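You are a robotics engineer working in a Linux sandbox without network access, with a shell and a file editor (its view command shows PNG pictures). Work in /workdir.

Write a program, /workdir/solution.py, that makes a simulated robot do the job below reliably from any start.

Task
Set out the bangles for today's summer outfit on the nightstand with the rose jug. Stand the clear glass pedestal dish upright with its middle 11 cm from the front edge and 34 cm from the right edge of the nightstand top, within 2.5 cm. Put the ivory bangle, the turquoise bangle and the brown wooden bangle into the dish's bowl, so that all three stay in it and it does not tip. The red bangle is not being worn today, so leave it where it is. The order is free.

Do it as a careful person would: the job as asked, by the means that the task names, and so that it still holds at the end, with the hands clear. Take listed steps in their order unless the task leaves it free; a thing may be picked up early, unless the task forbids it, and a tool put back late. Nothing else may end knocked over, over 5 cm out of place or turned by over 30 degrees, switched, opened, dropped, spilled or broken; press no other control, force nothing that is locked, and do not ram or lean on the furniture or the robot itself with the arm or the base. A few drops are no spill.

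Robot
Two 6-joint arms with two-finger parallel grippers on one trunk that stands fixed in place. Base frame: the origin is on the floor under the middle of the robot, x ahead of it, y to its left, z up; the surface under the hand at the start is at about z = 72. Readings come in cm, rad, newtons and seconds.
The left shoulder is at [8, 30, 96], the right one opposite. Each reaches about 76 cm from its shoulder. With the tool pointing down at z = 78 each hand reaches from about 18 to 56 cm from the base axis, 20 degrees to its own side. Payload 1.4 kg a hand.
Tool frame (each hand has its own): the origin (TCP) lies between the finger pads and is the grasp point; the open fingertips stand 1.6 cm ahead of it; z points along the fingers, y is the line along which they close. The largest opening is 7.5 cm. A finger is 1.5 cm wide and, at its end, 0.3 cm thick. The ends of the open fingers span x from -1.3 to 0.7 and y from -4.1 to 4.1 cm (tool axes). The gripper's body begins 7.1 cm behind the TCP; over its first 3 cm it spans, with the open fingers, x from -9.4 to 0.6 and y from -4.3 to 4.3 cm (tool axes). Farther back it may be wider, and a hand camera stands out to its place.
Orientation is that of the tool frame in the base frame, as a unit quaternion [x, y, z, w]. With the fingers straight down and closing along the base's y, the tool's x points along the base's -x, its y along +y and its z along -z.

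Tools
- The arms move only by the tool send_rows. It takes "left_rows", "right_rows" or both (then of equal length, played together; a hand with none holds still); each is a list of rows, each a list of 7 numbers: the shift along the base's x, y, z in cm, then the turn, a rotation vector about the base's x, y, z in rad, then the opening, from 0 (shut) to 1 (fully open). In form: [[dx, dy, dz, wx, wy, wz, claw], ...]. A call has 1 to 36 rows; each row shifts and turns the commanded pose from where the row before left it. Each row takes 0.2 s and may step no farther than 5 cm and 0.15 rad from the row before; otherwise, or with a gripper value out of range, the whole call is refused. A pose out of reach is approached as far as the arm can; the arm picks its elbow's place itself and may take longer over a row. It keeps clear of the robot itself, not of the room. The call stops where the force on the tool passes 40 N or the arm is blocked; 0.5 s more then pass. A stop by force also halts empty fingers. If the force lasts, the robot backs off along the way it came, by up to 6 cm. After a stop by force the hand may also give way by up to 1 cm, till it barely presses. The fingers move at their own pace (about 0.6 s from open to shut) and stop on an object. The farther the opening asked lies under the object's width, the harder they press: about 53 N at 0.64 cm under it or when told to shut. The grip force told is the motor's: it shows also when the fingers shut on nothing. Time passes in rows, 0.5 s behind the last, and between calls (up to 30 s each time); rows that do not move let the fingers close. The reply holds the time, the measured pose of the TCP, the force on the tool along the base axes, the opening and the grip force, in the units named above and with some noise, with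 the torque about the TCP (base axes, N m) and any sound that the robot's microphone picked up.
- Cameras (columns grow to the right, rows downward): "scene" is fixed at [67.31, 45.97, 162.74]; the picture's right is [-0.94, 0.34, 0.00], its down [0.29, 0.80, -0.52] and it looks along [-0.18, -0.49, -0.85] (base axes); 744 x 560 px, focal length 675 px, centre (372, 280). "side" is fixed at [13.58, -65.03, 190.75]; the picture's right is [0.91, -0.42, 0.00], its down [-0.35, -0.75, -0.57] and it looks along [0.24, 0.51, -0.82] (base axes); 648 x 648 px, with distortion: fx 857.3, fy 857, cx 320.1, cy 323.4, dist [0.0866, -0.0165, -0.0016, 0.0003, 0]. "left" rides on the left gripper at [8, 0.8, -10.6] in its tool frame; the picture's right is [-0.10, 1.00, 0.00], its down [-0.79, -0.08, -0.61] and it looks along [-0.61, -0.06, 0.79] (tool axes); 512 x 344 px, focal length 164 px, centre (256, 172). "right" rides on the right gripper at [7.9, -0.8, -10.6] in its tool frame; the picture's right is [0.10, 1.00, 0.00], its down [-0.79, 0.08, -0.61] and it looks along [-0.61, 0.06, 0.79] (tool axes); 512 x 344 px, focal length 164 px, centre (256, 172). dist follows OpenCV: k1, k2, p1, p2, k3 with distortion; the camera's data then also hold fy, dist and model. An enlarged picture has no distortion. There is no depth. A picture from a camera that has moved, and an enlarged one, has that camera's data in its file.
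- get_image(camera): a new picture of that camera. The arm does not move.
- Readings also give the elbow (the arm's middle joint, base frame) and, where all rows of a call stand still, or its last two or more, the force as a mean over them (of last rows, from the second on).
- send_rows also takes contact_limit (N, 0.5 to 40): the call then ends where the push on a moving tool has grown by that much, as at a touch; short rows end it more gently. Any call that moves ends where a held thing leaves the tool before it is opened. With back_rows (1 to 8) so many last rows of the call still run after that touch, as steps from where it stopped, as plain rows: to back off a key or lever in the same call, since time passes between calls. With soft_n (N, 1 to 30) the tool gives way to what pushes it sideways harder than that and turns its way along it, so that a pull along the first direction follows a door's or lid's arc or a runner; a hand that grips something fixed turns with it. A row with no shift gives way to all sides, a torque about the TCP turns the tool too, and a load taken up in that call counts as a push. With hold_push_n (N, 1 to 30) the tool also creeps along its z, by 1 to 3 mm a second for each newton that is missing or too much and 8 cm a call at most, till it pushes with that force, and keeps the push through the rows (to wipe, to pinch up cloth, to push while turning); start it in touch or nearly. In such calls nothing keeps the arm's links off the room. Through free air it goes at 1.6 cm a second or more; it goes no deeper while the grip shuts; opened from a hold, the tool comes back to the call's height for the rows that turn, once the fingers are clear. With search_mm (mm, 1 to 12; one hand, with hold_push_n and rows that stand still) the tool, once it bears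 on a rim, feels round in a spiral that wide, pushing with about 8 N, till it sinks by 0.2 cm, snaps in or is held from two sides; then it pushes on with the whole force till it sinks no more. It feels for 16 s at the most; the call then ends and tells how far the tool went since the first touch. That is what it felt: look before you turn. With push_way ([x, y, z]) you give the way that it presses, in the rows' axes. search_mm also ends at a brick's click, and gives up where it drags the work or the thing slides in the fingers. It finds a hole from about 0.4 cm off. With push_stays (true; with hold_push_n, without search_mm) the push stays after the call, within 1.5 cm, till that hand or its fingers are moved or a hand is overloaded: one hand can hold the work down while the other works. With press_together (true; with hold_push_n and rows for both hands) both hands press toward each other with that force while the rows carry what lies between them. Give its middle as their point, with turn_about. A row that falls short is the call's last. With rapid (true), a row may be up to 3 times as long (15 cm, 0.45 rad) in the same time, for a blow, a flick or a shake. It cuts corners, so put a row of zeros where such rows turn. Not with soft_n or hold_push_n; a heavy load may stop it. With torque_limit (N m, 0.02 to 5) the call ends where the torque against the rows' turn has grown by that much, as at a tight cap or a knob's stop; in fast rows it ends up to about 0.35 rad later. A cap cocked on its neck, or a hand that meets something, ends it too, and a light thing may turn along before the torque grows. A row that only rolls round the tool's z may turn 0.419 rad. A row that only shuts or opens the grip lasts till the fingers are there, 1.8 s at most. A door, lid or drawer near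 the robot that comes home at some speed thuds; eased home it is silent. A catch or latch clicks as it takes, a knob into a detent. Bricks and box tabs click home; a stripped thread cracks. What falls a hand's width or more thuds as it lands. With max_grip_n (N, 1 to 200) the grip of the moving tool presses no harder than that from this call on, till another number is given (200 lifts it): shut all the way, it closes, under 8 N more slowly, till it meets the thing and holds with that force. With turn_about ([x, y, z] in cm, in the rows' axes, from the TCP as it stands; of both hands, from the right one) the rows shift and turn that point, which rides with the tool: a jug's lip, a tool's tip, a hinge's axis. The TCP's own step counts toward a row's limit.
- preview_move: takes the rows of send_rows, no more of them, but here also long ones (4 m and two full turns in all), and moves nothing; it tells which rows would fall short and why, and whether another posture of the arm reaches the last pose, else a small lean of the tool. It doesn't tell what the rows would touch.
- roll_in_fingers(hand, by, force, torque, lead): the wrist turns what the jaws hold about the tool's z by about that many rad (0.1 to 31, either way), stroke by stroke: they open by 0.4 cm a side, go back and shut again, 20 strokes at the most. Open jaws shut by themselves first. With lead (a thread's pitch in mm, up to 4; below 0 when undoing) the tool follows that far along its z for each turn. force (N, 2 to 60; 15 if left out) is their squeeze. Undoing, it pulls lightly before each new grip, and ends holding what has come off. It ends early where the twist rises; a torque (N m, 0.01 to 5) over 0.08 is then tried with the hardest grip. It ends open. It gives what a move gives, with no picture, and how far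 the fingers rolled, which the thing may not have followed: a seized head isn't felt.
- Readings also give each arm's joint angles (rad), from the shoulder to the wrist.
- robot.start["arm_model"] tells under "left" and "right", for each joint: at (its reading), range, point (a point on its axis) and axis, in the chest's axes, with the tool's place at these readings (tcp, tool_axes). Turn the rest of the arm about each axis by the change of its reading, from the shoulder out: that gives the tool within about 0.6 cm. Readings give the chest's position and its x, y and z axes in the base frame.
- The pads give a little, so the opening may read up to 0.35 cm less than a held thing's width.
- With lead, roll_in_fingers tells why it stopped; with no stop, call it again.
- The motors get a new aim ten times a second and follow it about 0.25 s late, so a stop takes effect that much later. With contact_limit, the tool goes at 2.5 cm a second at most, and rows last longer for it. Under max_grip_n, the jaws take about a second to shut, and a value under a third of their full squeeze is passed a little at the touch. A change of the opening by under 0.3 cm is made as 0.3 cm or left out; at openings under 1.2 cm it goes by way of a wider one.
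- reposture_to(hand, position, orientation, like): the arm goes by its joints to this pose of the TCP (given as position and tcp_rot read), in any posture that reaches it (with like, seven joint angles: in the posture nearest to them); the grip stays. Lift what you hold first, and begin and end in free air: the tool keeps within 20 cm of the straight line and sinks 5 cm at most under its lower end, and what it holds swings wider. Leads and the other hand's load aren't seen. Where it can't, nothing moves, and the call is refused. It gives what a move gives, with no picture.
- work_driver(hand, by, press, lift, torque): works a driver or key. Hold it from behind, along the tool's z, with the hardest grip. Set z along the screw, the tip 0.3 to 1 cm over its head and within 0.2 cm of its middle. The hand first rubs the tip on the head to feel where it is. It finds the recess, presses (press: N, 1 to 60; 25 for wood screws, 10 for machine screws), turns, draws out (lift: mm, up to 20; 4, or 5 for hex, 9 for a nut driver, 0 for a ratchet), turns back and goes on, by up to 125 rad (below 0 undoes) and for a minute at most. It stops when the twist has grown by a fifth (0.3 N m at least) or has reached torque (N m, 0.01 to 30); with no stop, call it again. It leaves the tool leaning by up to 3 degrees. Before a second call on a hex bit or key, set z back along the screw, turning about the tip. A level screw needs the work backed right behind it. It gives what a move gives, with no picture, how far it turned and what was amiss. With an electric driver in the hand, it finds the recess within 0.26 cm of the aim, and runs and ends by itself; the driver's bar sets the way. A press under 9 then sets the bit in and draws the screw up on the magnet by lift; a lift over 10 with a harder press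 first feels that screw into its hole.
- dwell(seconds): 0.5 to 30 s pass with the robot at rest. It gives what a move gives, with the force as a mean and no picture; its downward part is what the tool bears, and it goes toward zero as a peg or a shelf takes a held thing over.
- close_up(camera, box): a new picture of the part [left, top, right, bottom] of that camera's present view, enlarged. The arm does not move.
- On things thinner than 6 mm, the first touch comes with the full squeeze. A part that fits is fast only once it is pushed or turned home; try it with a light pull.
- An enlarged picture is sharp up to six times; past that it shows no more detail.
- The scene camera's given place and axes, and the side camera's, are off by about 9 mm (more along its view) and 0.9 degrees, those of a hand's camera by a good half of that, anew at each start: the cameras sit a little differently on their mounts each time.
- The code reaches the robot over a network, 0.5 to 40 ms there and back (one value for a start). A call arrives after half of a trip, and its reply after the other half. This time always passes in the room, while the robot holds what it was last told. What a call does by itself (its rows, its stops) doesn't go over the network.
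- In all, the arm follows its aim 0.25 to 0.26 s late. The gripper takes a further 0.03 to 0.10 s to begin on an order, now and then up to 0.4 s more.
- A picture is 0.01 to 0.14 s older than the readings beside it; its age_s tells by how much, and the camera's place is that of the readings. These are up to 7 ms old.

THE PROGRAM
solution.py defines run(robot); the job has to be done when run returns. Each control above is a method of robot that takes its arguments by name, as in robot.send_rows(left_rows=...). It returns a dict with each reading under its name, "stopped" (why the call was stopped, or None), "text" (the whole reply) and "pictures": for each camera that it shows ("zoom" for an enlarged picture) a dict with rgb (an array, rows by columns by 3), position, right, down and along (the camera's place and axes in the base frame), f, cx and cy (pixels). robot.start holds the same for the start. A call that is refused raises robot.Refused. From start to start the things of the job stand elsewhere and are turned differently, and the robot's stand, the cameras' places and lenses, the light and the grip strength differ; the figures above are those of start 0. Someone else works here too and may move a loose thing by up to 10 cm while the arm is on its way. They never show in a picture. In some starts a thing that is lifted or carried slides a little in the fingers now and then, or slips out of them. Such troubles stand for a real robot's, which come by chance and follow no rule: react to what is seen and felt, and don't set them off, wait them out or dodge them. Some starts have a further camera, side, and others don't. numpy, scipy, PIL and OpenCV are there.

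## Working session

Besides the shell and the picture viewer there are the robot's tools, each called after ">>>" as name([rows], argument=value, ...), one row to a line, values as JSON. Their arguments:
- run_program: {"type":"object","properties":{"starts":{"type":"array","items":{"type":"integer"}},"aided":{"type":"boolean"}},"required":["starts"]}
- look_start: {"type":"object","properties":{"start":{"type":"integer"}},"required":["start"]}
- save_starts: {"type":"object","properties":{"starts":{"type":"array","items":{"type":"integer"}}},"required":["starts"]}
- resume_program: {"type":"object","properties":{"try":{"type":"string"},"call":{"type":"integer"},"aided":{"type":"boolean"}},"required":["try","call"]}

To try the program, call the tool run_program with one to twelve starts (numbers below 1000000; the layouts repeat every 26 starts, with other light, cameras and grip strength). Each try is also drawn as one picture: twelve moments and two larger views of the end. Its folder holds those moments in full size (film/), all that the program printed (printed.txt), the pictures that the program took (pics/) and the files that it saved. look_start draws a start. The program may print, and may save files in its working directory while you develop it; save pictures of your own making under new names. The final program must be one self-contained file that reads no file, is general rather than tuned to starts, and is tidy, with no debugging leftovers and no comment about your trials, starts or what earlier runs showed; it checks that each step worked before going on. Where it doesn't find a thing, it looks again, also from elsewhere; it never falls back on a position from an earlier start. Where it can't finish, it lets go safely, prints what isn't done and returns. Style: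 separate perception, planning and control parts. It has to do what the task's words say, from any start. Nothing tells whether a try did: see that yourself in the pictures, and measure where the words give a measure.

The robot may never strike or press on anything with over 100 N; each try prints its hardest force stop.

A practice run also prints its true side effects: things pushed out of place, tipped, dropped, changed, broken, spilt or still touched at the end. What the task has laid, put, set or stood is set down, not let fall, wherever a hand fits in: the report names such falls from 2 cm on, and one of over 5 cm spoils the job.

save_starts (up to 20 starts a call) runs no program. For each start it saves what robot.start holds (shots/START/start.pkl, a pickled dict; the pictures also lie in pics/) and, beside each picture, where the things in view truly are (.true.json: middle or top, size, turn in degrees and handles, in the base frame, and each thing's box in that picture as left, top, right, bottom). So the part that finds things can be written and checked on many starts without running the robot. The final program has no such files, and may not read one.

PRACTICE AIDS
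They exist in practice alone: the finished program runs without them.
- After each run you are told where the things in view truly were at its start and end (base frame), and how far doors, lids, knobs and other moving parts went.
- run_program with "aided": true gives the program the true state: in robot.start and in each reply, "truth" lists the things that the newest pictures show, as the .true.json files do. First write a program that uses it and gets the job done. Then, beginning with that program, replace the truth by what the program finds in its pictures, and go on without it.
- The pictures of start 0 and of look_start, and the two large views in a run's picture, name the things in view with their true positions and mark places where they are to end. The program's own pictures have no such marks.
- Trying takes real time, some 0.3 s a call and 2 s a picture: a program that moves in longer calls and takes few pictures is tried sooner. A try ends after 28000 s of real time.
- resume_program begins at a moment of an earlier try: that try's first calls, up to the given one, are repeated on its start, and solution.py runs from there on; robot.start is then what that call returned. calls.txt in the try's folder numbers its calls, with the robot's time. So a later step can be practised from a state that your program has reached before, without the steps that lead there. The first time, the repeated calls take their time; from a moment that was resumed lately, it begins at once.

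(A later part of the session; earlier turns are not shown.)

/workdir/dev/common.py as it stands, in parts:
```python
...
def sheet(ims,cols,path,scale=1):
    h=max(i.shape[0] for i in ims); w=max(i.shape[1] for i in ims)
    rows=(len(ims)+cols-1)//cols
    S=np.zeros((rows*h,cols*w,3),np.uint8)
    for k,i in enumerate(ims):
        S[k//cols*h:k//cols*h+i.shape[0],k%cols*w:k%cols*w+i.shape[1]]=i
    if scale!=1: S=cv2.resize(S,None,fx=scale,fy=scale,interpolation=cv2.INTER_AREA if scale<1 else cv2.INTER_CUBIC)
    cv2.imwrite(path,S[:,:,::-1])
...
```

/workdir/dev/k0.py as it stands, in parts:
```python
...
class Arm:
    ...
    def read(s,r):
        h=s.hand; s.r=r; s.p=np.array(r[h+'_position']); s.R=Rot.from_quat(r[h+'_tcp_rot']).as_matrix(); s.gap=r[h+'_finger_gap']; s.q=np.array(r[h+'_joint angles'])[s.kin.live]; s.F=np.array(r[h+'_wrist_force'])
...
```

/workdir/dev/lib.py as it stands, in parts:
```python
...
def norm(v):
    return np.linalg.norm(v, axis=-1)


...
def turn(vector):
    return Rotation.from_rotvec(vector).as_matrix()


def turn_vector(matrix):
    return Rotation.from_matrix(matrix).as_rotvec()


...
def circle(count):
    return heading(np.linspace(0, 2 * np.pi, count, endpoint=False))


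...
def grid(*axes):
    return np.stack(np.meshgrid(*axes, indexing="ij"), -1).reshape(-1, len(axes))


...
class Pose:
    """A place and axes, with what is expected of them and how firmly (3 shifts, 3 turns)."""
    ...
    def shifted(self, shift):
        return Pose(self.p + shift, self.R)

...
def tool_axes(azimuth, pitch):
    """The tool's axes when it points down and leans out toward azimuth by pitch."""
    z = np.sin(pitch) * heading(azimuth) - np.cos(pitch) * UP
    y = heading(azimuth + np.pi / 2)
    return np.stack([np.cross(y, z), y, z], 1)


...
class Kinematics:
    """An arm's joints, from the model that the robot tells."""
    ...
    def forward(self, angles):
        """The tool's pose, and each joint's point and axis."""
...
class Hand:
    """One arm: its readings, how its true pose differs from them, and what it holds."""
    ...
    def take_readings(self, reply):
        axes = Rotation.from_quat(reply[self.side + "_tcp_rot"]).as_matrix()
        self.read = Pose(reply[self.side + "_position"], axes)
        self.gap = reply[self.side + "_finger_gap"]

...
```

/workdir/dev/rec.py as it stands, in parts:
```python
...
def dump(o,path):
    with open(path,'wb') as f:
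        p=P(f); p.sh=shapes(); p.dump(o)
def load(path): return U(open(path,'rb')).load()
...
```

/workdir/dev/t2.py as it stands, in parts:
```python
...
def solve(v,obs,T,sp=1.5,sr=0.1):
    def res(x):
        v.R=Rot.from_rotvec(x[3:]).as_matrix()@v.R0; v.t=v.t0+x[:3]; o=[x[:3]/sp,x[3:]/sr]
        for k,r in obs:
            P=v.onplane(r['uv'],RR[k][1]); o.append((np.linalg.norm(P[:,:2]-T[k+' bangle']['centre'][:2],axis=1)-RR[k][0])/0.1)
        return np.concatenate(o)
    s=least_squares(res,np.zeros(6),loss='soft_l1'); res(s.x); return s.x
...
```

```bash
cd /workdir/dev; cat src/h_hand.py
```

```text
# ============================================================================ control: one arm

FULL_GAP = 7.5


class Hand:
    """One arm: its readings, how its true pose differs from them, and what it holds."""

    def __init__(self, robot, side):
        self.robot, self.side = robot, side
        self.kinematics = Kinematics(robot.start, side)
        self.take_readings(robot.start)
        self.opening = FULL_GAP
        self.mount = self.read.inverse() @ camera_pose(robot.start["pictures"][side])
        self.error = Pose()
        self.doubt = 0.05
        self.held = None
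        self.out = None
        self.left = 1 if side == "left" else -1
        self.lookout = Pose([35, 23 * self.left, 100], tool_axes(-0.25 * self.left, 0.52))

    def take_readings(self, reply):
        axes = Rotation.from_quat(reply[self.side + "_tcp_rot"]).as_matrix()
        self.read = Pose(reply[self.side + "_position"], axes)
        self.gap = reply[self.side + "_finger_gap"]

    @property
    def tool(self):
        return Pose(self.read.p + self.error.p, self.error.R @ self.read.R)

    def as_read(self, pose):
        return Pose(pose.p - self.error.p, self.error.R.T @ pose.R)

    def camera(self):
        pose = self.tool @ self.mount
        pose.expect([0.6] * 3 + [self.doubt] * 3)
        return pose

    def adopt(self, camera):
        """Corrects the tool's pose by a fitted pose of the hand's camera."""
        tool = camera @ self.mount.inverse()
        self.error = Pose(tool.p - self.read.p, tool.R @ self.read.R.T)
        self.doubt = 0.025

    def send(self, poses, speed, **options):
        """Sends the rows that lead from the tool's pose through these poses, at speed cm a row."""
        rows, last = [], self.tool
        for pose in poses:
            shift, spin = pose.p - last.p, turn_vector(pose.R @ last.R.T)
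            count = int(max(norm(shift) / speed, norm(spin) / min(0.06 * speed, 0.14))) + 1
            rows += [[float(x) for x in (*shift / count, *spin / count, self.opening / FULL_GAP)]] * count
            last = pose
        for first in range(0, len(rows), 36):
            reply = self.robot.send_rows(**{self.side + "_rows": rows[first:first + 36]}, **options)
            self.take_readings(reply)
            if reply["stopped"]:
                raise Trouble(reply["stopped"])

    def move(self, *poses, speed=1.0, within=1.0):
        """Goes through the poses, and makes up for the soft joints till it is within so much of the last."""
        self.send(poses, speed)
        pushed = 0
        for _ in range(8):
            short = norm(poses[-1].p - self.tool.p)
            if short < within:
                return
            pushed += short
            if pushed > 7:
                break
            self.send(poses[-1:], speed)
        if norm(poses[-1].p - self.tool.p) > within + 0.5:
            raise Trouble(f"the {self.side} hand does not get to its place")

    def lower(self, pose):
        """Steps down till the tool no longer follows; gives how far above pose it then is."""
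        step, stuck = 0.25, 0
        for _ in range(40):
            height = self.tool.p[2] - pose.p[2]
            if height < -0.9 or stuck > (0.35 if height < 0.6 else 2.5):
                break
            aside = 0.5 * (pose.p - self.tool.p) * [1, 1, 0] * (height > 0.3)
            self.send([self.tool.shifted(aside - step * UP)], 1.0)
            sunk = height - (self.tool.p[2] - pose.p[2])
            stuck = 0 if sunk > 0.55 * step else stuck + step - sunk
        return self.tool.p[2] - pose.p[2]

    def grip(self, opening, **options):
        self.opening = opening
        for _ in range(2):
            self.send([self.tool], 1.0, **options)


# ============================================================================ control: the job

GRIP_FORCE = 30
PINCHED = {DISH: (0.15, 1.1), LIFTED_BANGLE: (0.55, 1.6)}


class Job:
    """Looks, does the next thing that is not done, and looks again."""

    def __init__(self, robot):
        self.robot = robot
        self.scene = Scene()
        self.left, self.right = self.hands = Hand(robot, "left"), Hand(robot, "right")
        self.fixed_cameras = {name: camera_pose(picture) for name, picture in robot.start["pictures"].items()
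                              if name in ("scene", "side")}
        for camera in self.fixed_cameras.values():
            camera.expect([0.6] * 3 + [0.01] * 3)
        self.barred = set()

    # ---------------------------------------------------------------------------------- looking

    def view(self, name, camera):
        return View(self.robot.get_image(camera=name)["pictures"][name], camera)

    def zoom(self, name, view, camera, point, radius):
        """An enlarged view of the ball round a point, which is given in the frame of the whole view."""
        pixels = view.project(point + radius * circle(12) @ view.camera.R.T)
        low = np.clip(pixels.min(0), 0, view.size - 40)
        high = np.clip(pixels.max(0), low + 40, view.size)
        box = [int(x) for x in (*low, *high)]
        return View(self.robot.close_up(camera=name, box=box)["pictures"]["zoom"], camera)

    def calibrate(self, hand):
        """Finds the camera's place on the hand from pictures of the fingers."""
        pictures, gaps = [], []
        for opening in (3.2, FULL_GAP):
            hand.grip(opening)
            pictures.append(self.robot.close_up(camera=hand.side, box=[156, 100, 356, 234])["pictures"]["zoom"])
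            gaps.append(hand.gap)
        mount, support = find_mount(pictures, gaps, hand.mount)
        if support > CONFIRMED:
            hand.mount = mount
        return support > CONFIRMED

    def first_views(self):
        """Brings the hands to their lookouts; gives views from the start and of the top's corner."""
        views = [View(picture, self.fixed_cameras[name]) for name, picture in self.robot.start["pictures"].items()
                 if name in self.fixed_cameras]
        for hand in self.hands:
            views.append(View(self.robot.start["pictures"][hand.side], hand.camera()))
            hand.move(Pose([31, 30 * hand.left, 93], tool_axes(0, 0.1)), hand.lookout, speed=3)
            for azimuth in (0, 0.5, -0.3, None):
                if azimuth is None:
                    raise Trouble(f"the {hand.side} camera does not show the fingers")
                hand.move(Pose(hand.lookout.p, turn(azimuth * hand.left * UP) @ hand.lookout.R), speed=3)
                if self.calibrate(hand):
                    break
            hand.move(hand.lookout, speed=3)
        return views + [self.view_from(self.right, Pose([36, -24, 98], tool_axes(0.9, 0)))]

    def view_from(self, hand, pose):
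        hand.move(pose, speed=3)
        view = self.view(hand.side, hand.camera())
        hand.move(hand.lookout, speed=3)
        return view

    def survey(self, views=()):
        """Brings the scene up to date, and looks from other places for what is missing."""
        cameras = {**self.fixed_cameras, **{hand.side: hand.camera() for hand in self.hands}}
        wholes = {name: self.view(name, camera) for name, camera in cameras.items()}
        views = [*views, *wholes.values()]
        self.scene.update(views)
        for hand in self.hands:
            hand.adopt(cameras[hand.side])
        self.search_bowl(wholes)
        for y, azimuth in ((12, 0), (34, -0.6)):
            if self.scene.missing():
                views += [self.view_from(hand, Pose([34, y * hand.left, 104], tool_axes(azimuth * hand.left, 0.4)))
                          for hand in self.hands]
                self.scene.update(views)

    def search_bowl(self, wholes):
        lost = [name for name in self.scene.missing() if name in WORN]
        if lost and "dish" in self.scene.things:
            bowl = self.scene.things["dish"].p + RIM_HEIGHT * UP
            views = [self.zoom(name, view, view.camera, bowl, 8) for name, view in wholes.items()]
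            for name in lost:
                self.scene.find_in_bowl(name, views)

    def locate(self, hand):
        """Corrects the hand's pose by the things that its camera shows; gives that view."""
        whole = self.view(hand.side, hand.camera())
        align(whole, self.scene.things.values())
        hand.adopt(whole.camera)
        return whole

    def look_at(self, hand, name):
        """Measures the hand against a thing; gives the close view."""
        whole, thing = self.locate(hand), self.scene.things[name]
        middle, radius = (thing.p + 7 * UP, 9.5) if name == "dish" else (thing.p, 7)
        close = self.zoom(hand.side, whole, whole.camera, middle, radius)
        if not self.scene.track(name, whole, close):
            raise Trouble(f"the {name} is not where it was")
        hand.adopt(whole.camera)
        return close

    def look_at_load(self, hand):
        """Measures how a held thing sits in the fingers."""
        if not PINCHED[hand.held.shape][0] < hand.gap < PINCHED[hand.held.shape][1]:
            raise Trouble("the fingers do not hold it")
        whole = View(self.robot.start["pictures"][hand.side], hand.mount)
        middle, radius = (hand.held.to_world(7 * UP), 9.5) if hand.held.shape is DISH else (hand.held.p, 7)
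        close = self.zoom(hand.side, whole, hand.mount, middle, radius)
        held = find_held(hand.held, close)
        if held.support(close) < 0.3:
            raise Trouble("what the fingers hold is not seen")
        hand.held = held

    # ----------------------------------------------------------------------------------- moving

    def travel(self, hand, pose, speed, rise=8):
        poses, _, _ = Room(self.scene).way(balls(hand.held), hand.tool, pose, rise)
        hand.move(*poses, speed=speed, within=0.6)

    def approach(self, grasp, name, distances):
        """Brings the open fingers toward a thing, measuring at each distance; gives the corrected grasp pose."""
        hand, planned = grasp.hand, self.scene.things[name].p
        pose = grasp.take
        other = self.left if hand is self.right else self.right
        other.move(other.lookout.shifted([-3, 12 * other.left, 0]), speed=3)
        hand.grip(3.6)
        self.travel(hand, pose.shifted(distances[0] * grasp.out), 3)
        hand.out = grasp.out
        for distance in distances:
            hand.move(pose.shifted(distance * grasp.out), within=0.25)
            self.look_at(hand, name)
            pose = grasp.take.shifted(self.scene.things[name].p - planned)
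            if norm(pose.p - grasp.take.p) > 2:
                raise Trouble(f"the {name} has moved")
        return pose

    def pinch(self, hand, name, shape, lift):
        hand.grip(0, max_grip_n=GRIP_FORCE)
        if not PINCHED[shape][0] < hand.gap < PINCHED[shape][1]:
            raise Trouble(f"the fingers missed the {name}")
        held = hand.tool.inverse() @ self.scene.things.pop(name)
        hand.held = Thing(shape, held.p, held.R)
        hand.move(hand.tool.shifted(lift * UP), speed=0.6, within=0.3)
        self.look_at_load(hand)

    def set_down(self, hand, place):
        """Lowers the held thing onto the top with its origin at place, and lets go."""
        pose = placing(hand.tool, hand.held, place)
        hand.move(pose.shifted(1.3 * UP), speed=0.6, within=0.3)
        hand.lower(pose)
        self.let_go(hand, 3.6)

    def let_go(self, hand, opening):
        hand.out = -hand.tool.R[:, 2] if hand.held.shape is DISH else UP
        hand.held = None
        hand.grip(opening)

    def back_off(self, hand):
        if hand.out is not None:
            out, hand.out = hand.out, None
            hand.move(hand.tool.shifted(6 * out), speed=0.8)

    def withdraw(self, hand):
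        """Puts down whatever the hand holds, and takes the hand back to its lookout."""
        if hand.held is not None and hand.gap < PINCHED[hand.held.shape][0]:
            self.let_go(hand, 3.6 if hand.held.shape is DISH else 1.8)
        elif hand.held is not None and hand.held.shape is DISH:
            self.set_down(hand, np.r_[(hand.tool @ hand.held).p[:2], TOP_Z])
        elif hand.held is not None:
            place = free_place(self.scene, hand.tool.p)
            self.travel(hand, placing(hand.tool, hand.held, place + 8 * UP), 2)
            self.set_down(hand, place)
        elif hand.opening == 0:
            hand.grip(3.6)
        self.back_off(hand)
        if norm(hand.tool.p - hand.lookout.p) > 3:
            self.travel(hand, hand.lookout, 3)
        hand.grip(FULL_GAP)

    # ------------------------------------------------------------------------------------ steps

    def stand_dish(self):
        grasp = plan_dish(self.scene, self.hands, self.barred)
        hand, goal = grasp.hand, self.scene.goal
        hand.move(self.approach(grasp, "dish", (10, 4.5, 0)), within=0.15)
        self.pinch(hand, "dish", DISH, DISH_LIFT)
        start = placing(hand.tool, hand.held, np.r_[(hand.tool @ hand.held).p[:2], TOP_Z + DISH_LIFT])
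        end = placing(grasp.leave, hand.held, goal + DISH_LIFT * UP)
        for pose in Room(self.scene).way(balls(hand.held), start, end, 0)[0]:
            middle = (pose @ hand.held).p
            hand.move(placing(pose, hand.held, middle), speed=0.7, within=0.4)
            self.locate(hand)
            self.look_at_load(hand)
        self.set_down(hand, goal)
        self.scene.things["dish"] = Thing(DISH, goal)

    def take_bangle(self, name, place):
        grasp = plan_bangle(self.scene, self.hands, self.barred, name, place)
        hand = grasp.hand
        pose = self.approach(grasp, name, (8, 2.5))
        hand.move(pose.shifted(1.5 * UP), within=0.3)
        if hand.lower(pose) > 0.7:
            raise Trouble(f"the fingers came down on the {name}")
        self.pinch(hand, name, LIFTED_BANGLE, 2.5)
        return grasp

    def clear_bangle(self, name):
        place = free_place(self.scene, self.scene.things[name].p, name)
        grasp = self.take_bangle(name, place)
        self.travel(grasp.hand, placing(grasp.leave, grasp.hand.held, place + 3 * UP), 2)
        self.set_down(grasp.hand, place)

    def lay_bangle(self, name):
        scene = self.scene
        height = max(RIM_HEIGHT - 0.35, scene.pile_height() + BANGLE.tube + 0.35)
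        grasp = self.take_bangle(name, scene.things["dish"].p + height * UP)
        hand = grasp.hand

        def over_bowl(above):
            pose = placing(grasp.leave, hand.held, scene.things["dish"].p + above * UP)
            aside = unit((pose.to_world(hand.held.p) - pose.p) @ pose.R * [0, 1, 0]) @ pose.R.T
            return pose.shifted(0.3 * aside * (above < RIM_HEIGHT))

        hover = max(RIM_HEIGHT, height) + 3
        back = unit((grasp.take.p - scene.things["dish"].p) * [1, 1, 0])
        self.travel(hand, over_bowl(hover).shifted(11 * back), 2, 0)
        for above in (hover, max(RIM_HEIGHT + 1, height + 0.8)):
            self.look_at(hand, "dish")
            self.look_at_load(hand)
            hand.move(over_bowl(above), within=0.3)
        self.look_at(hand, "dish")
        self.look_at_load(hand)
        hand.move(over_bowl(height), speed=0.5, within=0.15)
        self.let_go(hand, hand.gap + 0.8)
        self.back_off(hand)
        if not scene.find_in_bowl(name, [self.look_at(hand, "dish")]):
            raise Trouble(f"the {name} is not seen in the bowl")

    def next_step(self):
        """The next thing to do, or None when there is nothing more that can be done."""
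        scene = self.scene
        if any(name in STANDING for name in scene.missing()):
            return None
        lying = [name for name in WORN if name in scene.things]
        if scene.dish_error() > (2.1 if scene.in_bowl else 1.2):
            for name in lying:
                if norm(scene.things[name].p - scene.goal) < 9.5:
                    return lambda: self.clear_bangle(name)
            return self.stand_dish
        return (lambda: self.lay_bangle(lying[0])) if lying else None

    def not_done(self):
        scene = self.scene
        things = [f"the {name} was not found" for name in scene.missing()]
        things += [f"the {name} is not in the bowl" for name in WORN if name in scene.things]
        if "dish" in scene.things and "nightstand" in scene.things and scene.dish_error() > 2.5:
            things.append(f"the dish stands {scene.dish_error():.1f} cm from its place")
        return things

    def attempt(self, action, *arguments):
        try:
            action(*arguments)
            return True
        except (Trouble, self.robot.Refused) as trouble:
            print("Trouble:", trouble)
            return False

    def work(self):
        self.survey(self.first_views())
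        for _ in range(16):
            step = self.next_step()
            if step is None:
                break
            self.attempt(step)
            for hand in sorted(self.hands, key=lambda hand: hand.opening):
                any(self.attempt(self.withdraw, hand) for _ in range(3))
            self.survey()


def run(robot):
    job = Job(robot)
    job.attempt(job.work)
    print("Not done: " + "; ".join(job.not_done()) if job.not_done() else "Done.")
```

```bash
cd /workdir/dev; cat dbg.py; cat rec.py; cat lag.py; cat mv.sh; cat common.py
```

```text
import resource, rec, lib, numpy as np, cv2, os, time, pickle, traceback
from lib import *
from common import draw, sheet
np.set_printoptions(precision=2,suppress=True,linewidth=200)
TR={}; IMS=[]; ST={'n':0,'clock':0}
class Proxy:
    def __init__(s,r): s.r=r; s.start=r.start; s.Refused=r.Refused; s.up(r.start)
    def up(s,x):
        for t in x.get('truth',[]): TR[t['name']]=t
        ST['clock']=x.get('clock',ST['clock'])
    def __getattr__(s,k):
        f=getattr(s.r,k)
        def g(**kw):
            x=f(**kw); s.up(x); ST['n']+=1; ST['last']=x
            if k=='send_rows':
                side='left' if 'left_rows' in kw else 'right'; rows=np.array(kw[side+'_rows']); p=np.array(x[side+'_position']); name=TR.get('glass pedestal dish' if CUR.get('name')=='dish' else CUR.get('name'))
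                M.write(f"{ST['n']} {x['clock']:.1f} {side[0]} n={len(rows)} cmd {rows[:,:3].sum(0)} {np.degrees(rows[:,3:6].sum(0)).round(1)} got {p-ST.get(side,p)} at {p} F {np.array(x[side+'_wrist_force'])} gap {x[side+'_finger_gap']} {name and (name['centre'],name.get('tilt'))}\n"); M.flush(); ST[side]=p
                T.write(f"{ST['n']} {x['text']}\n"); T.flush()
            if x.get('stopped'): log('STOP',x['stopped'])
            return x
        return g
F=None
def log(*a):
    F.write(f"[{ST['n']} {ST['clock']:.0f}s] "+' '.join(str(x) for x in a)+'\n'); F.flush()
def tr(name):
    t=TR.get('glass pedestal dish' if name=='dish' else name)
    return '' if t is None else f"TRUE {t['centre']} {t.get('tilt')}"
def keep(v,things,tag):
    im=draw(v,things); im=cv2.resize(im,(384,int(384*im.shape[0]/im.shape[1])),interpolation=cv2.INTER_AREA)[:258].copy()
    cv2.putText(im,f"{ST['n']} {tag}",(3,14),0,0.5,(255,255,0),1); IMS.append(im)
def wrap(o,name,after=None,before=None):
    f=getattr(o,name)
    def g(*a,**k):
        if before: before(*a,**k)
        r=f(*a,**k)
        if after: after(r,*a,**k)
        return r
    setattr(o,name,g)
CUR={}
def hs(h): return f"tool {h.tool.p} err {h.error.p} {np.degrees(turn_vector(h.error.R)).round(1)} gap {h.gap}"
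wrap(lib,'find_mount',lambda r,p,g,n: log('mount',r[0].p-n.p,round(r[1],2)))
def a_update(r,s,views):
    log('update',len(views),'views;',' '.join(f"{k[:5]}{t.p[:2].round(1)}{t.confirmation(views):.2f}" for k,t in s.things.items()),'bowl',list(s.in_bowl),'missing',s.missing(), 'dish_err %.2f'%s.dish_error() if 'dish' in s.things and 'nightstand' in s.things else '')
wrap(Scene,'update',a_update)
def a_track(r,s,name,whole,close):
    t=s.things[name]; log('track',name,r,t.p,'%.2f'%t.support(close),'cam',whole.camera.deviation()[:3],np.degrees(whole.camera.deviation()[3:]).round(1),tr(name)); keep(close,[t],name)
wrap(Scene,'track',a_track)
def a_held(r,t,v):
    log('held %.2f'%r.support(v),r.p,'d',r.p-t.p,'lean %.1f'%np.degrees(np.arccos(min(1,abs(r.R[:,2]@t.R[:,2])))),tr(CUR.get('name',''))); keep(v,[r],'held')
wrap(lib,'find_held',a_held)
def a_bowl(r,s,name,views):
    log('bowl',name,r,(s.in_bowl[name].p,round(np.degrees(s.in_bowl[name].tilt()))) if r else '',tr(name))
    t=[Thing(LIFTED_BANGLE,s.in_bowl[name].p+s.things['dish'].p,s.in_bowl[name].R)] if r else []
    if r: log('   support',[round(t[0].support(v),2) for v in views])
    keep(views[-1],t,'bowl')
wrap(Scene,'find_in_bowl',a_bowl)
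wrap(lib,'plan_dish',lambda r,*a: (CUR.update(name='dish'),log('PLAN dish',*r.key,'%.1f'%r.cost)))
wrap(lib,'plan_bangle',lambda r,s,h,b,name,p: (CUR.update(name=name),log('PLAN',name,*r.key,'%.1f'%r.cost)))
wrap(Room,'way',lambda r,s,b,st,e,rise: log('  way',st.p.round(1),[p.p.round(1) for p in r[0]],'cost %.0f clear %.1f'%r[1:]))
wrap(Hand,'lower',lambda r,h,p: log('lower %.2f'%r,hs(h),'off',h.tool.p-p.p,tr(CUR.get('name',''))))
wrap(Job,'let_go',lambda r,j,h,o: log('let go',hs(h),tr(CUR.get('name','')),tr('dish')),lambda j,h,o: log('before let go',(h.tool@h.held).p,'tilt %.1f'%np.degrees((h.tool@h.held).tilt()),tr(CUR.get('name',''))))
wrap(Job,'pinch',lambda r,j,h,*a: log('pinched',hs(h),tr(CUR['name'])))
wrap(Job,'locate',lambda r,j,h: log('  locate',hs(h)))
wrap(Job,'look_at_load',None,lambda j,h: CUR.update(hand=h))
def recorder(kind):
    def f(*a):
        h=CUR.get('hand'); rec.dump(dict(args=a,truth=dict(TR),name=CUR.get('name'),tool=h.tool if h else None,gap=h.gap if h else None),f"rec_{kind}_{ST['n']:03d}.pkl")
    return f
wrap(Scene,'update',None,recorder('update')); wrap(Scene,'track',None,recorder('track')); wrap(lib,'find_held',None,recorder('held')); wrap(Scene,'find_in_bowl',None,recorder('bowl'))
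def run(robot):
    global F,M,T
    M=open('moves.txt','w'); T=open('texts.txt','w')
    F=open('log.txt','w'); TR.clear(); IMS.clear(); ST.update(n=0,clock=0); t=time.time()
    lib.print=lambda *a: (log(*a),print(*a))
    try: lib.run(Proxy(robot))
    except Exception: log(traceback.format_exc()); raise
    finally:
        if IMS: sheet(IMS,6,'sheet.jpg')
        log('real',round(time.time()-t),'cpu',round(time.process_time()),'MB',resource.getrusage(0).ru_maxrss//1000)
"""record / replay of perception calls"""
import pickle, io, cv2, numpy as np, lib, glob
def shapes(): return {id(v):k for k,v in vars(lib).items() if isinstance(v,(lib.Solid,lib.Torus,lib.Corner))}|{id(lib.BANGLES['red bangle']):'RED'}
def mkview(png,d):
    v=lib.View(dict(rgb=cv2.imdecode(png,1),f=d['f'][0],fy=d['f'][1],cx=d['centre'][0]+.5,cy=d['centre'][1]+.5,dist=d['dist']),d['camera']); return v
class P(pickle.Pickler):
    def persistent_id(s,o): return s.sh.get(id(o))
    def reducer_override(s,o):
        if isinstance(o,lib.View): return mkview,(cv2.imencode('.png',o.rgb,[16,1])[1],dict(f=o.f,centre=o.centre,dist=o.dist,camera=o.camera))
        return NotImplemented
class U(pickle.Unpickler):
    def persistent_load(s,k): return lib.BANGLES['red bangle'] if k=='RED' else getattr(lib,k)
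def dump(o,path):
    with open(path,'wb') as f:
        p=P(f); p.sh=shapes(); p.dump(o)
def load(path): return U(open(path,'rb')).load()
def cases(kind,runs='*'): return sorted(glob.glob(f'/workdir/runs/{runs}/rec_{kind}_*.pkl'))
import re,sys,glob,numpy as np,lib
from lib import *
from common import load
np.set_printoptions(precision=4,suppress=True,linewidth=200)
st,_=load(0)
def data(run,side):
    K=Kinematics(st,side); model=st['arm_model'][side]; live=[i for i,(a,b) in enumerate(model['range']) if b>a]
    T=open(run+'/texts.txt').read(); q={}
    for m in re.finditer(r'^(\d+) (?:stopped.*\n)?clock.*?'+side+r'_joint angles: (\[.*?\])',T,re.S|re.M): q[int(m[1])]=np.array(eval(m[2]))[live]
    out=[]; last=None
    for l in open(run+'/moves.txt'):
        m=re.match(r'(\d+) \S+ (\w) n=(\d+) cmd \[(.*?)\] \[(.*?)\] got.*F \[(.*?)\] gap (\S+)',l); n=int(m[1])
        if m[2]!=side[0] or n not in q: continue
        d=np.array(m[4].split(),float); w=np.radians(np.array(m[5].split(),float))
        if last is not None:
            tool=K.forward(last)[0]; K2=K; a=last.copy(); pose=Pose(tool.p+d,turn(w)@tool.R)
            for _ in range(8):
                t,P,A=K.forward(a); J=np.vstack([np.cross(A,t.p-P).T,A.T]); a=a+np.linalg.solve(J,np.r_[pose.p-t.p,turn_vector(pose.R@t.R.T)])
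            out.append((n,a-last,q[n]-last,float(m[7]),norm(d),norm(w)))
        last=q[n]
    return out
if __name__=='__main__':
  for run in sorted(glob.glob('/workdir/runs/013*')):
    for side in('right','left'):
        D=data(run,side)
        if len(D)<40: continue
        C=np.array([d[1] for d in D]); G=np.array([d[2] for d in D]); small=np.array([d[4]<7 and d[5]<0.1 and d[3]>0.7 for d in D])
        res=[]
        for j in range(6):
            best=[]
            for b in np.arange(0,0.04,0.0005):
                s=0; e=[]
                for c,g in zip(C[:,j],G[:,j]):
                    s2=np.clip(s+c,-b,b); e.append(g-(c-(s2-s))); s=np.clip(s+c-g,-b,b) if abs(g)<0.004 else b*np.sign(g)
                best.append((np.sqrt(np.mean(np.array(e)[small]**2)),b))
            res.append((min(best)[1],min(best)[0],best[0][0]))
        res=np.array(res); print(run[-7:],side[0],'b',res[:,0],'rms',(res[:,1]*1000).round(1),'was',(res[:,2]*1000).round(1))
awk -v a=$2 -v b=$3 '$1>=a && $1<=b' /workdir/runs/$1/moves.txt | sed -e 's/  */ /g' -e 's/\[ /[/g' -e 's/ \]/]/g' -e 's/ n=/ n/' | cut -d' ' -f1,4- 
import pickle, json, numpy as np, cv2, glob, os
def load(n):
    s=pickle.load(open(f'/workdir/shots/{n}/start.pkl','rb'))
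    T={}
    for f in glob.glob(f'/workdir/shots/{n}/pics/*.true.json'):
        for t in json.load(open(f))['things']: T[t['name']]=t
    return s,T
def sheet(ims,cols,path,scale=1):
    h=max(i.shape[0] for i in ims); w=max(i.shape[1] for i in ims)
    rows=(len(ims)+cols-1)//cols
    S=np.zeros((rows*h,cols*w,3),np.uint8)
    for k,i in enumerate(ims):
        S[k//cols*h:k//cols*h+i.shape[0],k%cols*w:k%cols*w+i.shape[1]]=i
    if scale!=1: S=cv2.resize(S,None,fx=scale,fy=scale,interpolation=cv2.INTER_AREA if scale<1 else cv2.INTER_CUBIC)
    cv2.imwrite(path,S[:,:,::-1])
np.set_printoptions(precision=2,suppress=True,linewidth=170)
def draw(v,things,scale=1,im=None):
    im=np.ascontiguousarray(v.rgb.astype(np.uint8)) if im is None else im
    if scale!=1: im=cv2.resize(im,None,fx=scale,fy=scale,interpolation=cv2.INTER_CUBIC)
    for t in things:
        P,N,o,q,e=t.edges(v,0)
        for u,ok in zip((v.project(P)+.5)*scale-.5,(q>0.4)&(abs(o)<1.5*e)):
            if abs(u).max()<5000: cv2.circle(im,tuple(np.round(u*16).astype(int)),20,(0,255,0) if ok else (255,0,255),-1,cv2.LINE_AA,4)
    return im
def datasets():
    out={}
    for f in sorted(glob.glob('/workdir/runs/00[89]_start*/data.pkl')):
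        n=int(f.split('start')[1].split('/')[0]); out[n]=f
    return out
def loadd(n):
    D=pickle.load(open(datasets()[n],'rb')); return D,load(n%26)[1]
```

```bash
cd /workdir/dev; cat > probe_fric.py <<'E'
import lib, numpy as np, pickle
from lib import *
def run(robot):
    out=[]
    h=Hand(robot,'right'); K=h.kinematics; model=robot.start['arm_model']['right']; live=[i for i,(a,b) in enumerate(model['range']) if b>a]
    aim=h.read; st=dict(aim=aim)
    def send(rows):
        r=robot.send_rows(right_rows=[[float(x) for x in row]+[0.5] for row in rows]); h.take_readings(r)
        a=st['aim']
        for row in rows: a=Pose(a.p+row[:3],turn(np.array(row[3:6]))@a.R)
        st['aim']=a
        out.append(dict(rows=np.array(rows),aim=(a.p,a.R),read=(h.read.p,h.read.R),q=np.array(r['right_joint angles'])[live],F=r['right_wrist_force'],T=r['right_ft_torque'],stopped=r['stopped'],text=r['text']))
    def go(pose,speed):
        a=st['aim']; d=pose.p-a.p; w=turn_vector(pose.R@a.R.T); n=int(max(norm(d)/speed,norm(w)/min(0.06*speed,0.14)))+1
        send([np.r_[d,w]/n]*n)
    rnd=np.random.default_rng(1)
    for base in (Pose([36,-26,95],tool_axes(0.3,0.3)),Pose([45,-14,100],tool_axes(0.4,0.8))):
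        go(base,3)
        for d in ([0,0,-0.25],[0,0,0.25],[0.25,0,0],[-0.25,0,0],[0,0.25,0],[0,-0.25,0]):
            for k in range(11): go(st['aim'].shifted(np.array(d,float)),1)
        for k in range(40):
            s=rnd.choice([0.4,1,2.5]); go(Pose(base.p+s*rnd.normal(size=3),turn(0.02*s*rnd.normal(size=3))@base.R),rnd.choice([0.6,1,3]))
    pickle.dump(dict(out=out,start={k:v for k,v in robot.start.items() if k!='pictures'}),open('fric.pkl','wb'))
E
cat > /workdir/solution.py <<'E'
import sys; sys.path.insert(0,'/workdir/dev')
from probe_fric import run
E
python -c "import probe_fric"
```

```text
(no output)
```

>>> run_program(starts=[0,1,2,3], aided=true)

```text
start 0: the program ran to its end; ended at 186 s after 214 calls; force stops 0; side effects: none; picture: runs/014_start0/film.png
truly, at the start (base frame, cm): glass pedestal dish middle [68.0, -6.5, 78.4], turned -90.0 degrees; right nightstand top top [45.0, -0.5, 72.0], turned -90.0 degrees; ivory bangle middle [41.7, -14.8, 72.5], turned 10.0 degrees; glass compote top [68.0, -6.5, 80.9], turned -90.0 degrees; turquoise bangle middle [40.7, 9.2, 72.5], turned 176.0 degrees; wooden bangle middle [47.3, 27.8, 72.5], turned 30.0 degrees; red bangle middle [42.0, -28.0, 72.6], turned -90.0 degrees; dried petal ball middle [64.5, -25.5, 84.8], turned -90.0 degrees; right bedside lamp middle [62.8, 20.9, 89.4], turned -90.0 degrees; lace doily middle [60.5, -25.5, 72.0], its own corners [[55.0, -15.2, 72.1], [50.2, -31.0, 72.1], [70.8, -31.0, 72.1], [70.9, -20.0, 72.1]], 100% lying open; rose jug middle [65.1, -27.1, 79.0], turned -70.0 degrees; white octagonal photo frame middle [61.6, 3.4, 81.5], turned -93.0 degrees; right lamp switch middle [69.2, 16.4, 77.1], turned to 12.0 degrees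 (shut -12.0, open 12.0)
truly, at the end (base frame, cm): glass pedestal dish middle [68.0, -6.5, 78.4], turned -90.0 degrees; right nightstand top top [45.0, -0.5, 72.0], turned -90.0 degrees; ivory bangle middle [41.7, -14.8, 72.5], turned 10.0 degrees; glass compote top [68.0, -6.5, 80.9], turned -90.0 degrees; turquoise bangle middle [40.7, 9.2, 72.5], turned 176.0 degrees; wooden bangle middle [47.3, 27.8, 72.5], turned 30.0 degrees; right bedside lamp middle [62.8, 20.9, 89.4], turned -90.0 degrees; dried petal ball middle [64.5, -25.5, 84.8], turned -90.0 degrees; white octagonal photo frame middle [61.6, 3.4, 81.5], turned -93.0 degrees; red bangle middle [42.0, -28.0, 72.6], turned -90.0 degrees; rose jug middle [65.1, -27.1, 79.0], turned -70.0 degrees; lace doily middle [60.5, -25.5, 72.0], its own corners [[55.0, -15.2, 72.1], [50.2, -31.0, 72.1], [70.8, -31.0, 72.1], [70.9, -20.0, 72.1]], 100% lying open; right lamp switch middle [69.2, 16.4, 77.1], turned to 12.0 degrees (shut -12.0, open 12.0); right tall rose print middle [78.8, -0.5, 120.6], turned -90.0 degrees
truly, parts that move: right lamp switch turns from -12 (shut) to 12 (open) degrees: 12 at the start, 12 to 12 on the way, 12 at the end

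start 1: the program ran to its end; ended at 194 s after 214 calls; force stops 0; side effects: none; picture: runs/014_start1/film.png
truly, at the start (base frame, cm): glass pedestal dish middle [68.0, -11.5, 78.4], turned -90.0 degrees; right nightstand top top [45.0, -5.5, 72.0], turned -90.0 degrees; ivory bangle middle [43.0, -22.0, 72.5], turned -90.0 degrees; glass compote top [68.0, -11.5, 80.9], turned -90.0 degrees; turquoise bangle middle [41.8, 3.1, 72.5], turned 92.0 degrees; wooden bangle middle [44.2, 27.0, 72.5], turned 63.0 degrees; red bangle middle [42.0, -33.0, 72.6], turned -90.0 degrees; dried petal ball middle [64.5, -30.5, 84.8], turned -90.0 degrees; lace doily middle [60.5, -30.5, 72.0], its own corners [[55.0, -20.2, 72.1], [50.2, -36.0, 72.1], [70.8, -36.0, 72.1], [70.9, -25.0, 72.1]], 100% lying open; rose jug middle [65.1, -32.1, 79.0], turned -70.0 degrees; right bedside lamp middle [62.8, 15.9, 89.4], turned -90.0 degrees; white octagonal photo frame middle [61.6, -1.6, 81.5], turned -93.0 degrees; right lamp switch middle [69.2, 11.4, 77.1], turned to 12.0 degrees (shut -12.0, open 12.0); right felt-lined drawer middle [53.3, -5.5, 64.1], slid to 0.0 (shut 0.0, open 27.0); right pull-out tray middle [57.8, -5.5, 58.3], slid to 0.0 (shut 0.0, open 26.0)
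truly, at the end (base frame, cm): glass pedestal dish middle [68.0, -11.5, 78.4], turned -90.0 degrees; right nightstand top top [45.0, -5.5, 72.0], turned -90.0 degrees; ivory bangle middle [43.0, -22.0, 72.5], turned -90.0 degrees; glass compote top [68.0, -11.5, 80.9], turned -90.0 degrees; turquoise bangle middle [41.8, 3.1, 72.5], turned 92.0 degrees; wooden bangle middle [44.2, 27.0, 72.5], turned 63.0 degrees; white octagonal photo frame middle [61.6, -1.6, 81.5], turned -93.0 degrees; right bedside lamp middle [62.8, 15.9, 89.4], turned -90.0 degrees; dried petal ball middle [64.5, -30.5, 84.8], turned -90.0 degrees; red bangle middle [42.0, -33.0, 72.6], turned -90.0 degrees; rose jug middle [65.1, -32.1, 79.0], turned -70.0 degrees; lace doily middle [60.5, -30.5, 72.0], its own corners [[55.0, -20.2, 72.1], [50.2, -36.0, 72.1], [70.8, -36.0, 72.1], [70.9, -25.0, 72.1]], 100% lying open; right lamp switch middle [69.2, 11.4, 77.1], turned to 12.0 degrees (shut -12.0, open 12.0); right felt-lined drawer middle [53.3, -5.5, 64.1], slid to 0.0 (shut 0.0, open 27.0); right tall rose print middle [78.8, -5.5, 120.6], turned -90.0 degrees; right pull-out tray middle [57.8, -5.5, 58.3], slid to 0.0 (shut 0.0, open 26.0)
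truly, parts that move: right lamp switch turns from -12 (shut) to 12 (open) degrees: 12 at the start, 12 to 12 on the way, 12 at the end; right felt-lined drawer slides from 0 (shut) to 270 (open) mm: 0 at the start, 0 to 0 on the way, 0 at the end; right pull-out tray slides from 0 (shut) to 260 (open) mm: 0 at the start, 0 to 0 on the way, 0 at the end

start 2: the program ran to its end; ended at 189 s after 214 calls; force stops 0; side effects: none; picture: runs/014_start2/film.png
truly, at the start (base frame, cm): glass pedestal dish middle [68.0, -6.5, 78.4], turned -90.0 degrees; right nightstand top top [45.0, -0.5, 72.0], turned -90.0 degrees; ivory bangle middle [40.7, -16.9, 72.5], turned -110.0 degrees; glass compote top [68.0, -6.5, 80.9], turned -90.0 degrees; turquoise bangle middle [46.7, 8.7, 72.5], turned -53.0 degrees; wooden bangle middle [42.7, 21.6, 72.5], turned 89.0 degrees; red bangle middle [42.0, -28.0, 72.6], turned -90.0 degrees; dried petal ball middle [64.5, -25.5, 84.8], turned -90.0 degrees; right bedside lamp middle [62.8, 20.9, 89.4], turned -90.0 degrees; lace doily middle [60.5, -25.5, 72.0], its own corners [[55.0, -15.2, 72.1], [50.2, -31.0, 72.1], [70.8, -31.0, 72.1], [70.9, -20.0, 72.1]], 100% lying open; rose jug middle [65.1, -27.1, 79.0], turned -70.0 degrees; white octagonal photo frame middle [61.6, 3.4, 81.5], turned -93.0 degrees; right felt-lined drawer middle [53.3, -0.5, 64.1], slid to 0.0 (shut 0.0, open 27.0)
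truly, at the end (base frame, cm): glass pedestal dish middle [68.0, -6.5, 78.4], turned -90.0 degrees; right nightstand top top [45.0, -0.5, 72.0], turned -90.0 degrees; ivory bangle middle [40.7, -16.9, 72.5], turned -110.0 degrees; glass compote top [68.0, -6.5, 80.9], turned -90.0 degrees; turquoise bangle middle [46.7, 8.7, 72.5], turned -53.0 degrees; wooden bangle middle [42.7, 21.6, 72.5], turned 89.0 degrees; right bedside lamp middle [62.8, 20.9, 89.4], turned -90.0 degrees; dried petal ball middle [64.5, -25.5, 84.8], turned -90.0 degrees; white octagonal photo frame middle [61.6, 3.4, 81.5], turned -93.0 degrees; red bangle middle [42.0, -28.0, 72.6], turned -90.0 degrees; rose jug middle [65.1, -27.1, 79.0], turned -70.0 degrees; lace doily middle [60.5, -25.5, 72.0], its own corners [[55.0, -15.2, 72.1], [50.2, -31.0, 72.1], [70.8, -31.0, 72.1], [70.9, -20.0, 72.1]], 100% lying open; right felt-lined drawer middle [53.3, -0.5, 64.1], slid to 0.0 (shut 0.0, open 27.0); right tall rose print middle [78.8, -0.5, 120.6], turned -90.0 degrees
truly, parts that move: right felt-lined drawer slides from 0 (shut) to 270 (open) mm: 0 at the start, 0 to 0 on the way, 0 at the end; right pull-out tray slides from 0 (shut) to 260 (open) mm: 0 at the start, 0 to 0 on the way, 0 at the end

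start 3: the program ran to its end; ended at 193 s after 214 calls; force stops 0; side effects: none; picture: runs/014_start3/film.png
truly, at the start (base frame, cm): glass pedestal dish middle [68.0, -6.5, 78.4], turned -90.0 degrees; right nightstand top top [45.0, -0.5, 72.0], turned -90.0 degrees; ivory bangle middle [42.7, -15.8, 72.5], turned -48.0 degrees; glass compote top [68.0, -6.5, 80.9], turned -90.0 degrees; turquoise bangle middle [39.3, 9.5, 72.5], turned 91.0 degrees; wooden bangle middle [42.5, 19.4, 72.5], turned -96.0 degrees; red bangle middle [42.0, -28.0, 72.6], turned -90.0 degrees; dried petal ball middle [64.5, -25.5, 84.8], turned -90.0 degrees; right bedside lamp middle [62.8, 20.9, 89.4], turned -90.0 degrees; lace doily middle [60.5, -25.5, 72.0], its own corners [[55.0, -15.2, 72.1], [50.2, -31.0, 72.1], [70.8, -31.0, 72.1], [70.9, -20.0, 72.1]], 100% lying open; rose jug middle [65.1, -27.1, 79.0], turned -70.0 degrees; white octagonal photo frame middle [61.6, 3.4, 81.5], turned -93.0 degrees; right lamp switch middle [69.2, 16.4, 77.1], turned to 12.0 degrees (shut -12.0, open 12.0); right felt-lined drawer middle [53.3, -0.5, 64.1], slid to 0.0 (shut 0.0, open 27.0)
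truly, at the end (base frame, cm): glass pedestal dish middle [68.0, -6.5, 78.4], turned -90.0 degrees; right nightstand top top [45.0, -0.5, 72.0], turned -90.0 degrees; ivory bangle middle [42.7, -15.8, 72.5], turned -48.0 degrees; glass compote top [68.0, -6.5, 80.9], turned -90.0 degrees; turquoise bangle middle [39.3, 9.5, 72.5], turned 91.0 degrees; wooden bangle middle [42.5, 19.4, 72.5], turned -96.0 degrees; right bedside lamp middle [62.8, 20.9, 89.4], turned -90.0 degrees; dried petal ball middle [64.5, -25.5, 84.8], turned -90.0 degrees; white octagonal photo frame middle [61.6, 3.4, 81.5], turned -93.0 degrees; red bangle middle [42.0, -28.0, 72.6], turned -90.0 degrees; rose jug middle [65.1, -27.1, 79.0], turned -70.0 degrees; lace doily middle [60.5, -25.5, 72.0], its own corners [[55.0, -15.2, 72.1], [50.2, -31.0, 72.1], [70.8, -31.0, 72.1], [70.9, -20.0, 72.1]], 100% lying open; right lamp switch middle [69.2, 16.4, 77.1], turned to 12.0 degrees (shut -12.0, open 12.0); right felt-lined drawer middle [53.3, -0.5, 64.1], slid to 0.0 (shut 0.0, open 27.0); right tall rose print middle [78.8, -0.5, 120.6], turned -90.0 degrees
truly, parts that move: right lamp switch turns from -12 (shut) to 12 (open) degrees: 12 at the start, 12 to 12 on the way, 12 at the end; right felt-lined drawer slides from 0 (shut) to 270 (open) mm: 0 at the start, 0 to 0 on the way, 0 at the end; right pull-out tray slides from 0 (shut) to 260 (open) mm: 0 at the start, 0 to 0 on the way, 0 at the end
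```

```bash
cd /workdir/dev; cat > fr1.py <<'E'
import pickle, numpy as np, lib, sys
from lib import *
import matplotlib; matplotlib.use('Agg'); import matplotlib.pyplot as plt
np.set_printoptions(precision=4,suppress=True,linewidth=200)
def ik(K,pose,a):
    for _ in range(10):
        t,P,A=K.forward(a); J=np.vstack([np.cross(A,t.p-P).T,A.T]); a=a+np.linalg.solve(J,np.r_[pose.p-t.p,turn_vector(pose.R@t.R.T)])
    return a
def get(s):
    D=pickle.load(open(f'/workdir/runs/014_start{s}/fric.pkl','rb')); K=Kinematics(D['start'],'right'); O=D['out']
    qa=np.array([ik(K,Pose(*o['aim']),o['q']) for o in O]); qr=np.array([ik(K,Pose(*o['read']),o['q']) for o in O]); q=np.array([o['q'] for o in O])
    return K,O,qa,qr,q
if __name__=='__main__':
    fig,ax=plt.subplots(6,2,figsize=(18,13))
    for c,s in enumerate((0,2)):
        K,O,qa,qr,q=get(s); print((qr-q).mean(0),(qr-q).std(0))
        for j in range(6):
            d=np.r_[0,np.diff(qr[:,j])]
            ax[j,c].plot((qa-qr)[:,j],'k-',lw=.4); ax[j,c].scatter(range(len(d)),(qa-qr)[:,j],c=np.where(abs(d)<0.001,'grey',np.where(d>0,'r','b')),s=12); ax[j,c].grid()
    plt.tight_layout(); plt.savefig('/workdir/view/fr.png',dpi=80)
E
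python fr1.py
```

```text
Traceback (most recent call last):
  File "/workdir/dev/fr1.py", line 3, in <module>
    import matplotlib; matplotlib.use('Agg'); import matplotlib.pyplot as plt
    ^^^^^^^^^^^^^^^^^
ModuleNotFoundError: No module named 'matplotlib'
```

```bash
cd /workdir/dev; cat > plot.py <<'E'
import cv2, numpy as np
def panel(x,y,cols=None,w=760,h=170,title='',line=True):
    im=np.full((h,w,3),255,np.uint8); x=np.asarray(x,float); y=np.asarray(y,float)
    X=40+(x-x.min())/max(np.ptp(x),1e-9)*(w-50); lo,hi=y.min(),y.max(); Y=h-8-(y-lo)/max(hi-lo,1e-9)*(h-22)
    if lo<0<hi: y0=int(h-8+lo/(hi-lo)*(h-22)); cv2.line(im,(40,y0),(w,y0),(200,200,200))
    if line: cv2.polylines(im,[np.c_[X,Y].astype(np.int32)],False,(170,170,170))
    for k in range(len(x)): cv2.circle(im,(int(X[k]),int(Y[k])),2,tuple(map(int,cols[k])) if cols is not None else (0,0,0),-1)
    cv2.putText(im,'%.3g'%hi,(0,22),0,0.38,(0,0,0)); cv2.putText(im,'%.3g'%lo,(0,h-4),0,0.38,(0,0,0)); cv2.putText(im,title,(w//2,11),0,0.42,(0,0,0))
    return im
E
python - <<'E'
import re
s=open('/workdir/dev/fr1.py').read()
s=s.replace("import matplotlib; matplotlib.use('Agg'); import matplotlib.pyplot as plt","from plot import panel; from common import sheet")
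s=s[:s.index("if __name__")]+'''if __name__=='__main__':
    R=[get(s) for s in (0,2)]; ims=[]
    for j in range(6):
        for K,O,qa,qr,q in R:
            d=np.r_[0,np.diff(qr[:,j])]
            ims.append(panel(range(len(d)),1000*(qa-qr)[:,j],[(120,120,120) if abs(x)<0.001 else (255,0,0) if x>0 else (0,0,255) for x in d],title=f'joint {j} lag mrad'))
    sheet(ims,2,'/workdir/view/fr.png')
    print((qr-q).mean(0)*1000,(qr-q).std(0)*1000)
'''
open('/workdir/dev/fr1.py','w').write(s)
E
python fr1.py
```

```text
[ 0.0219  0.158  -0.0121 -0.1747 -0.1159  0.0513] [0.7731 0.9733 1.2218 1.2762 1.2068 1.0721]
```

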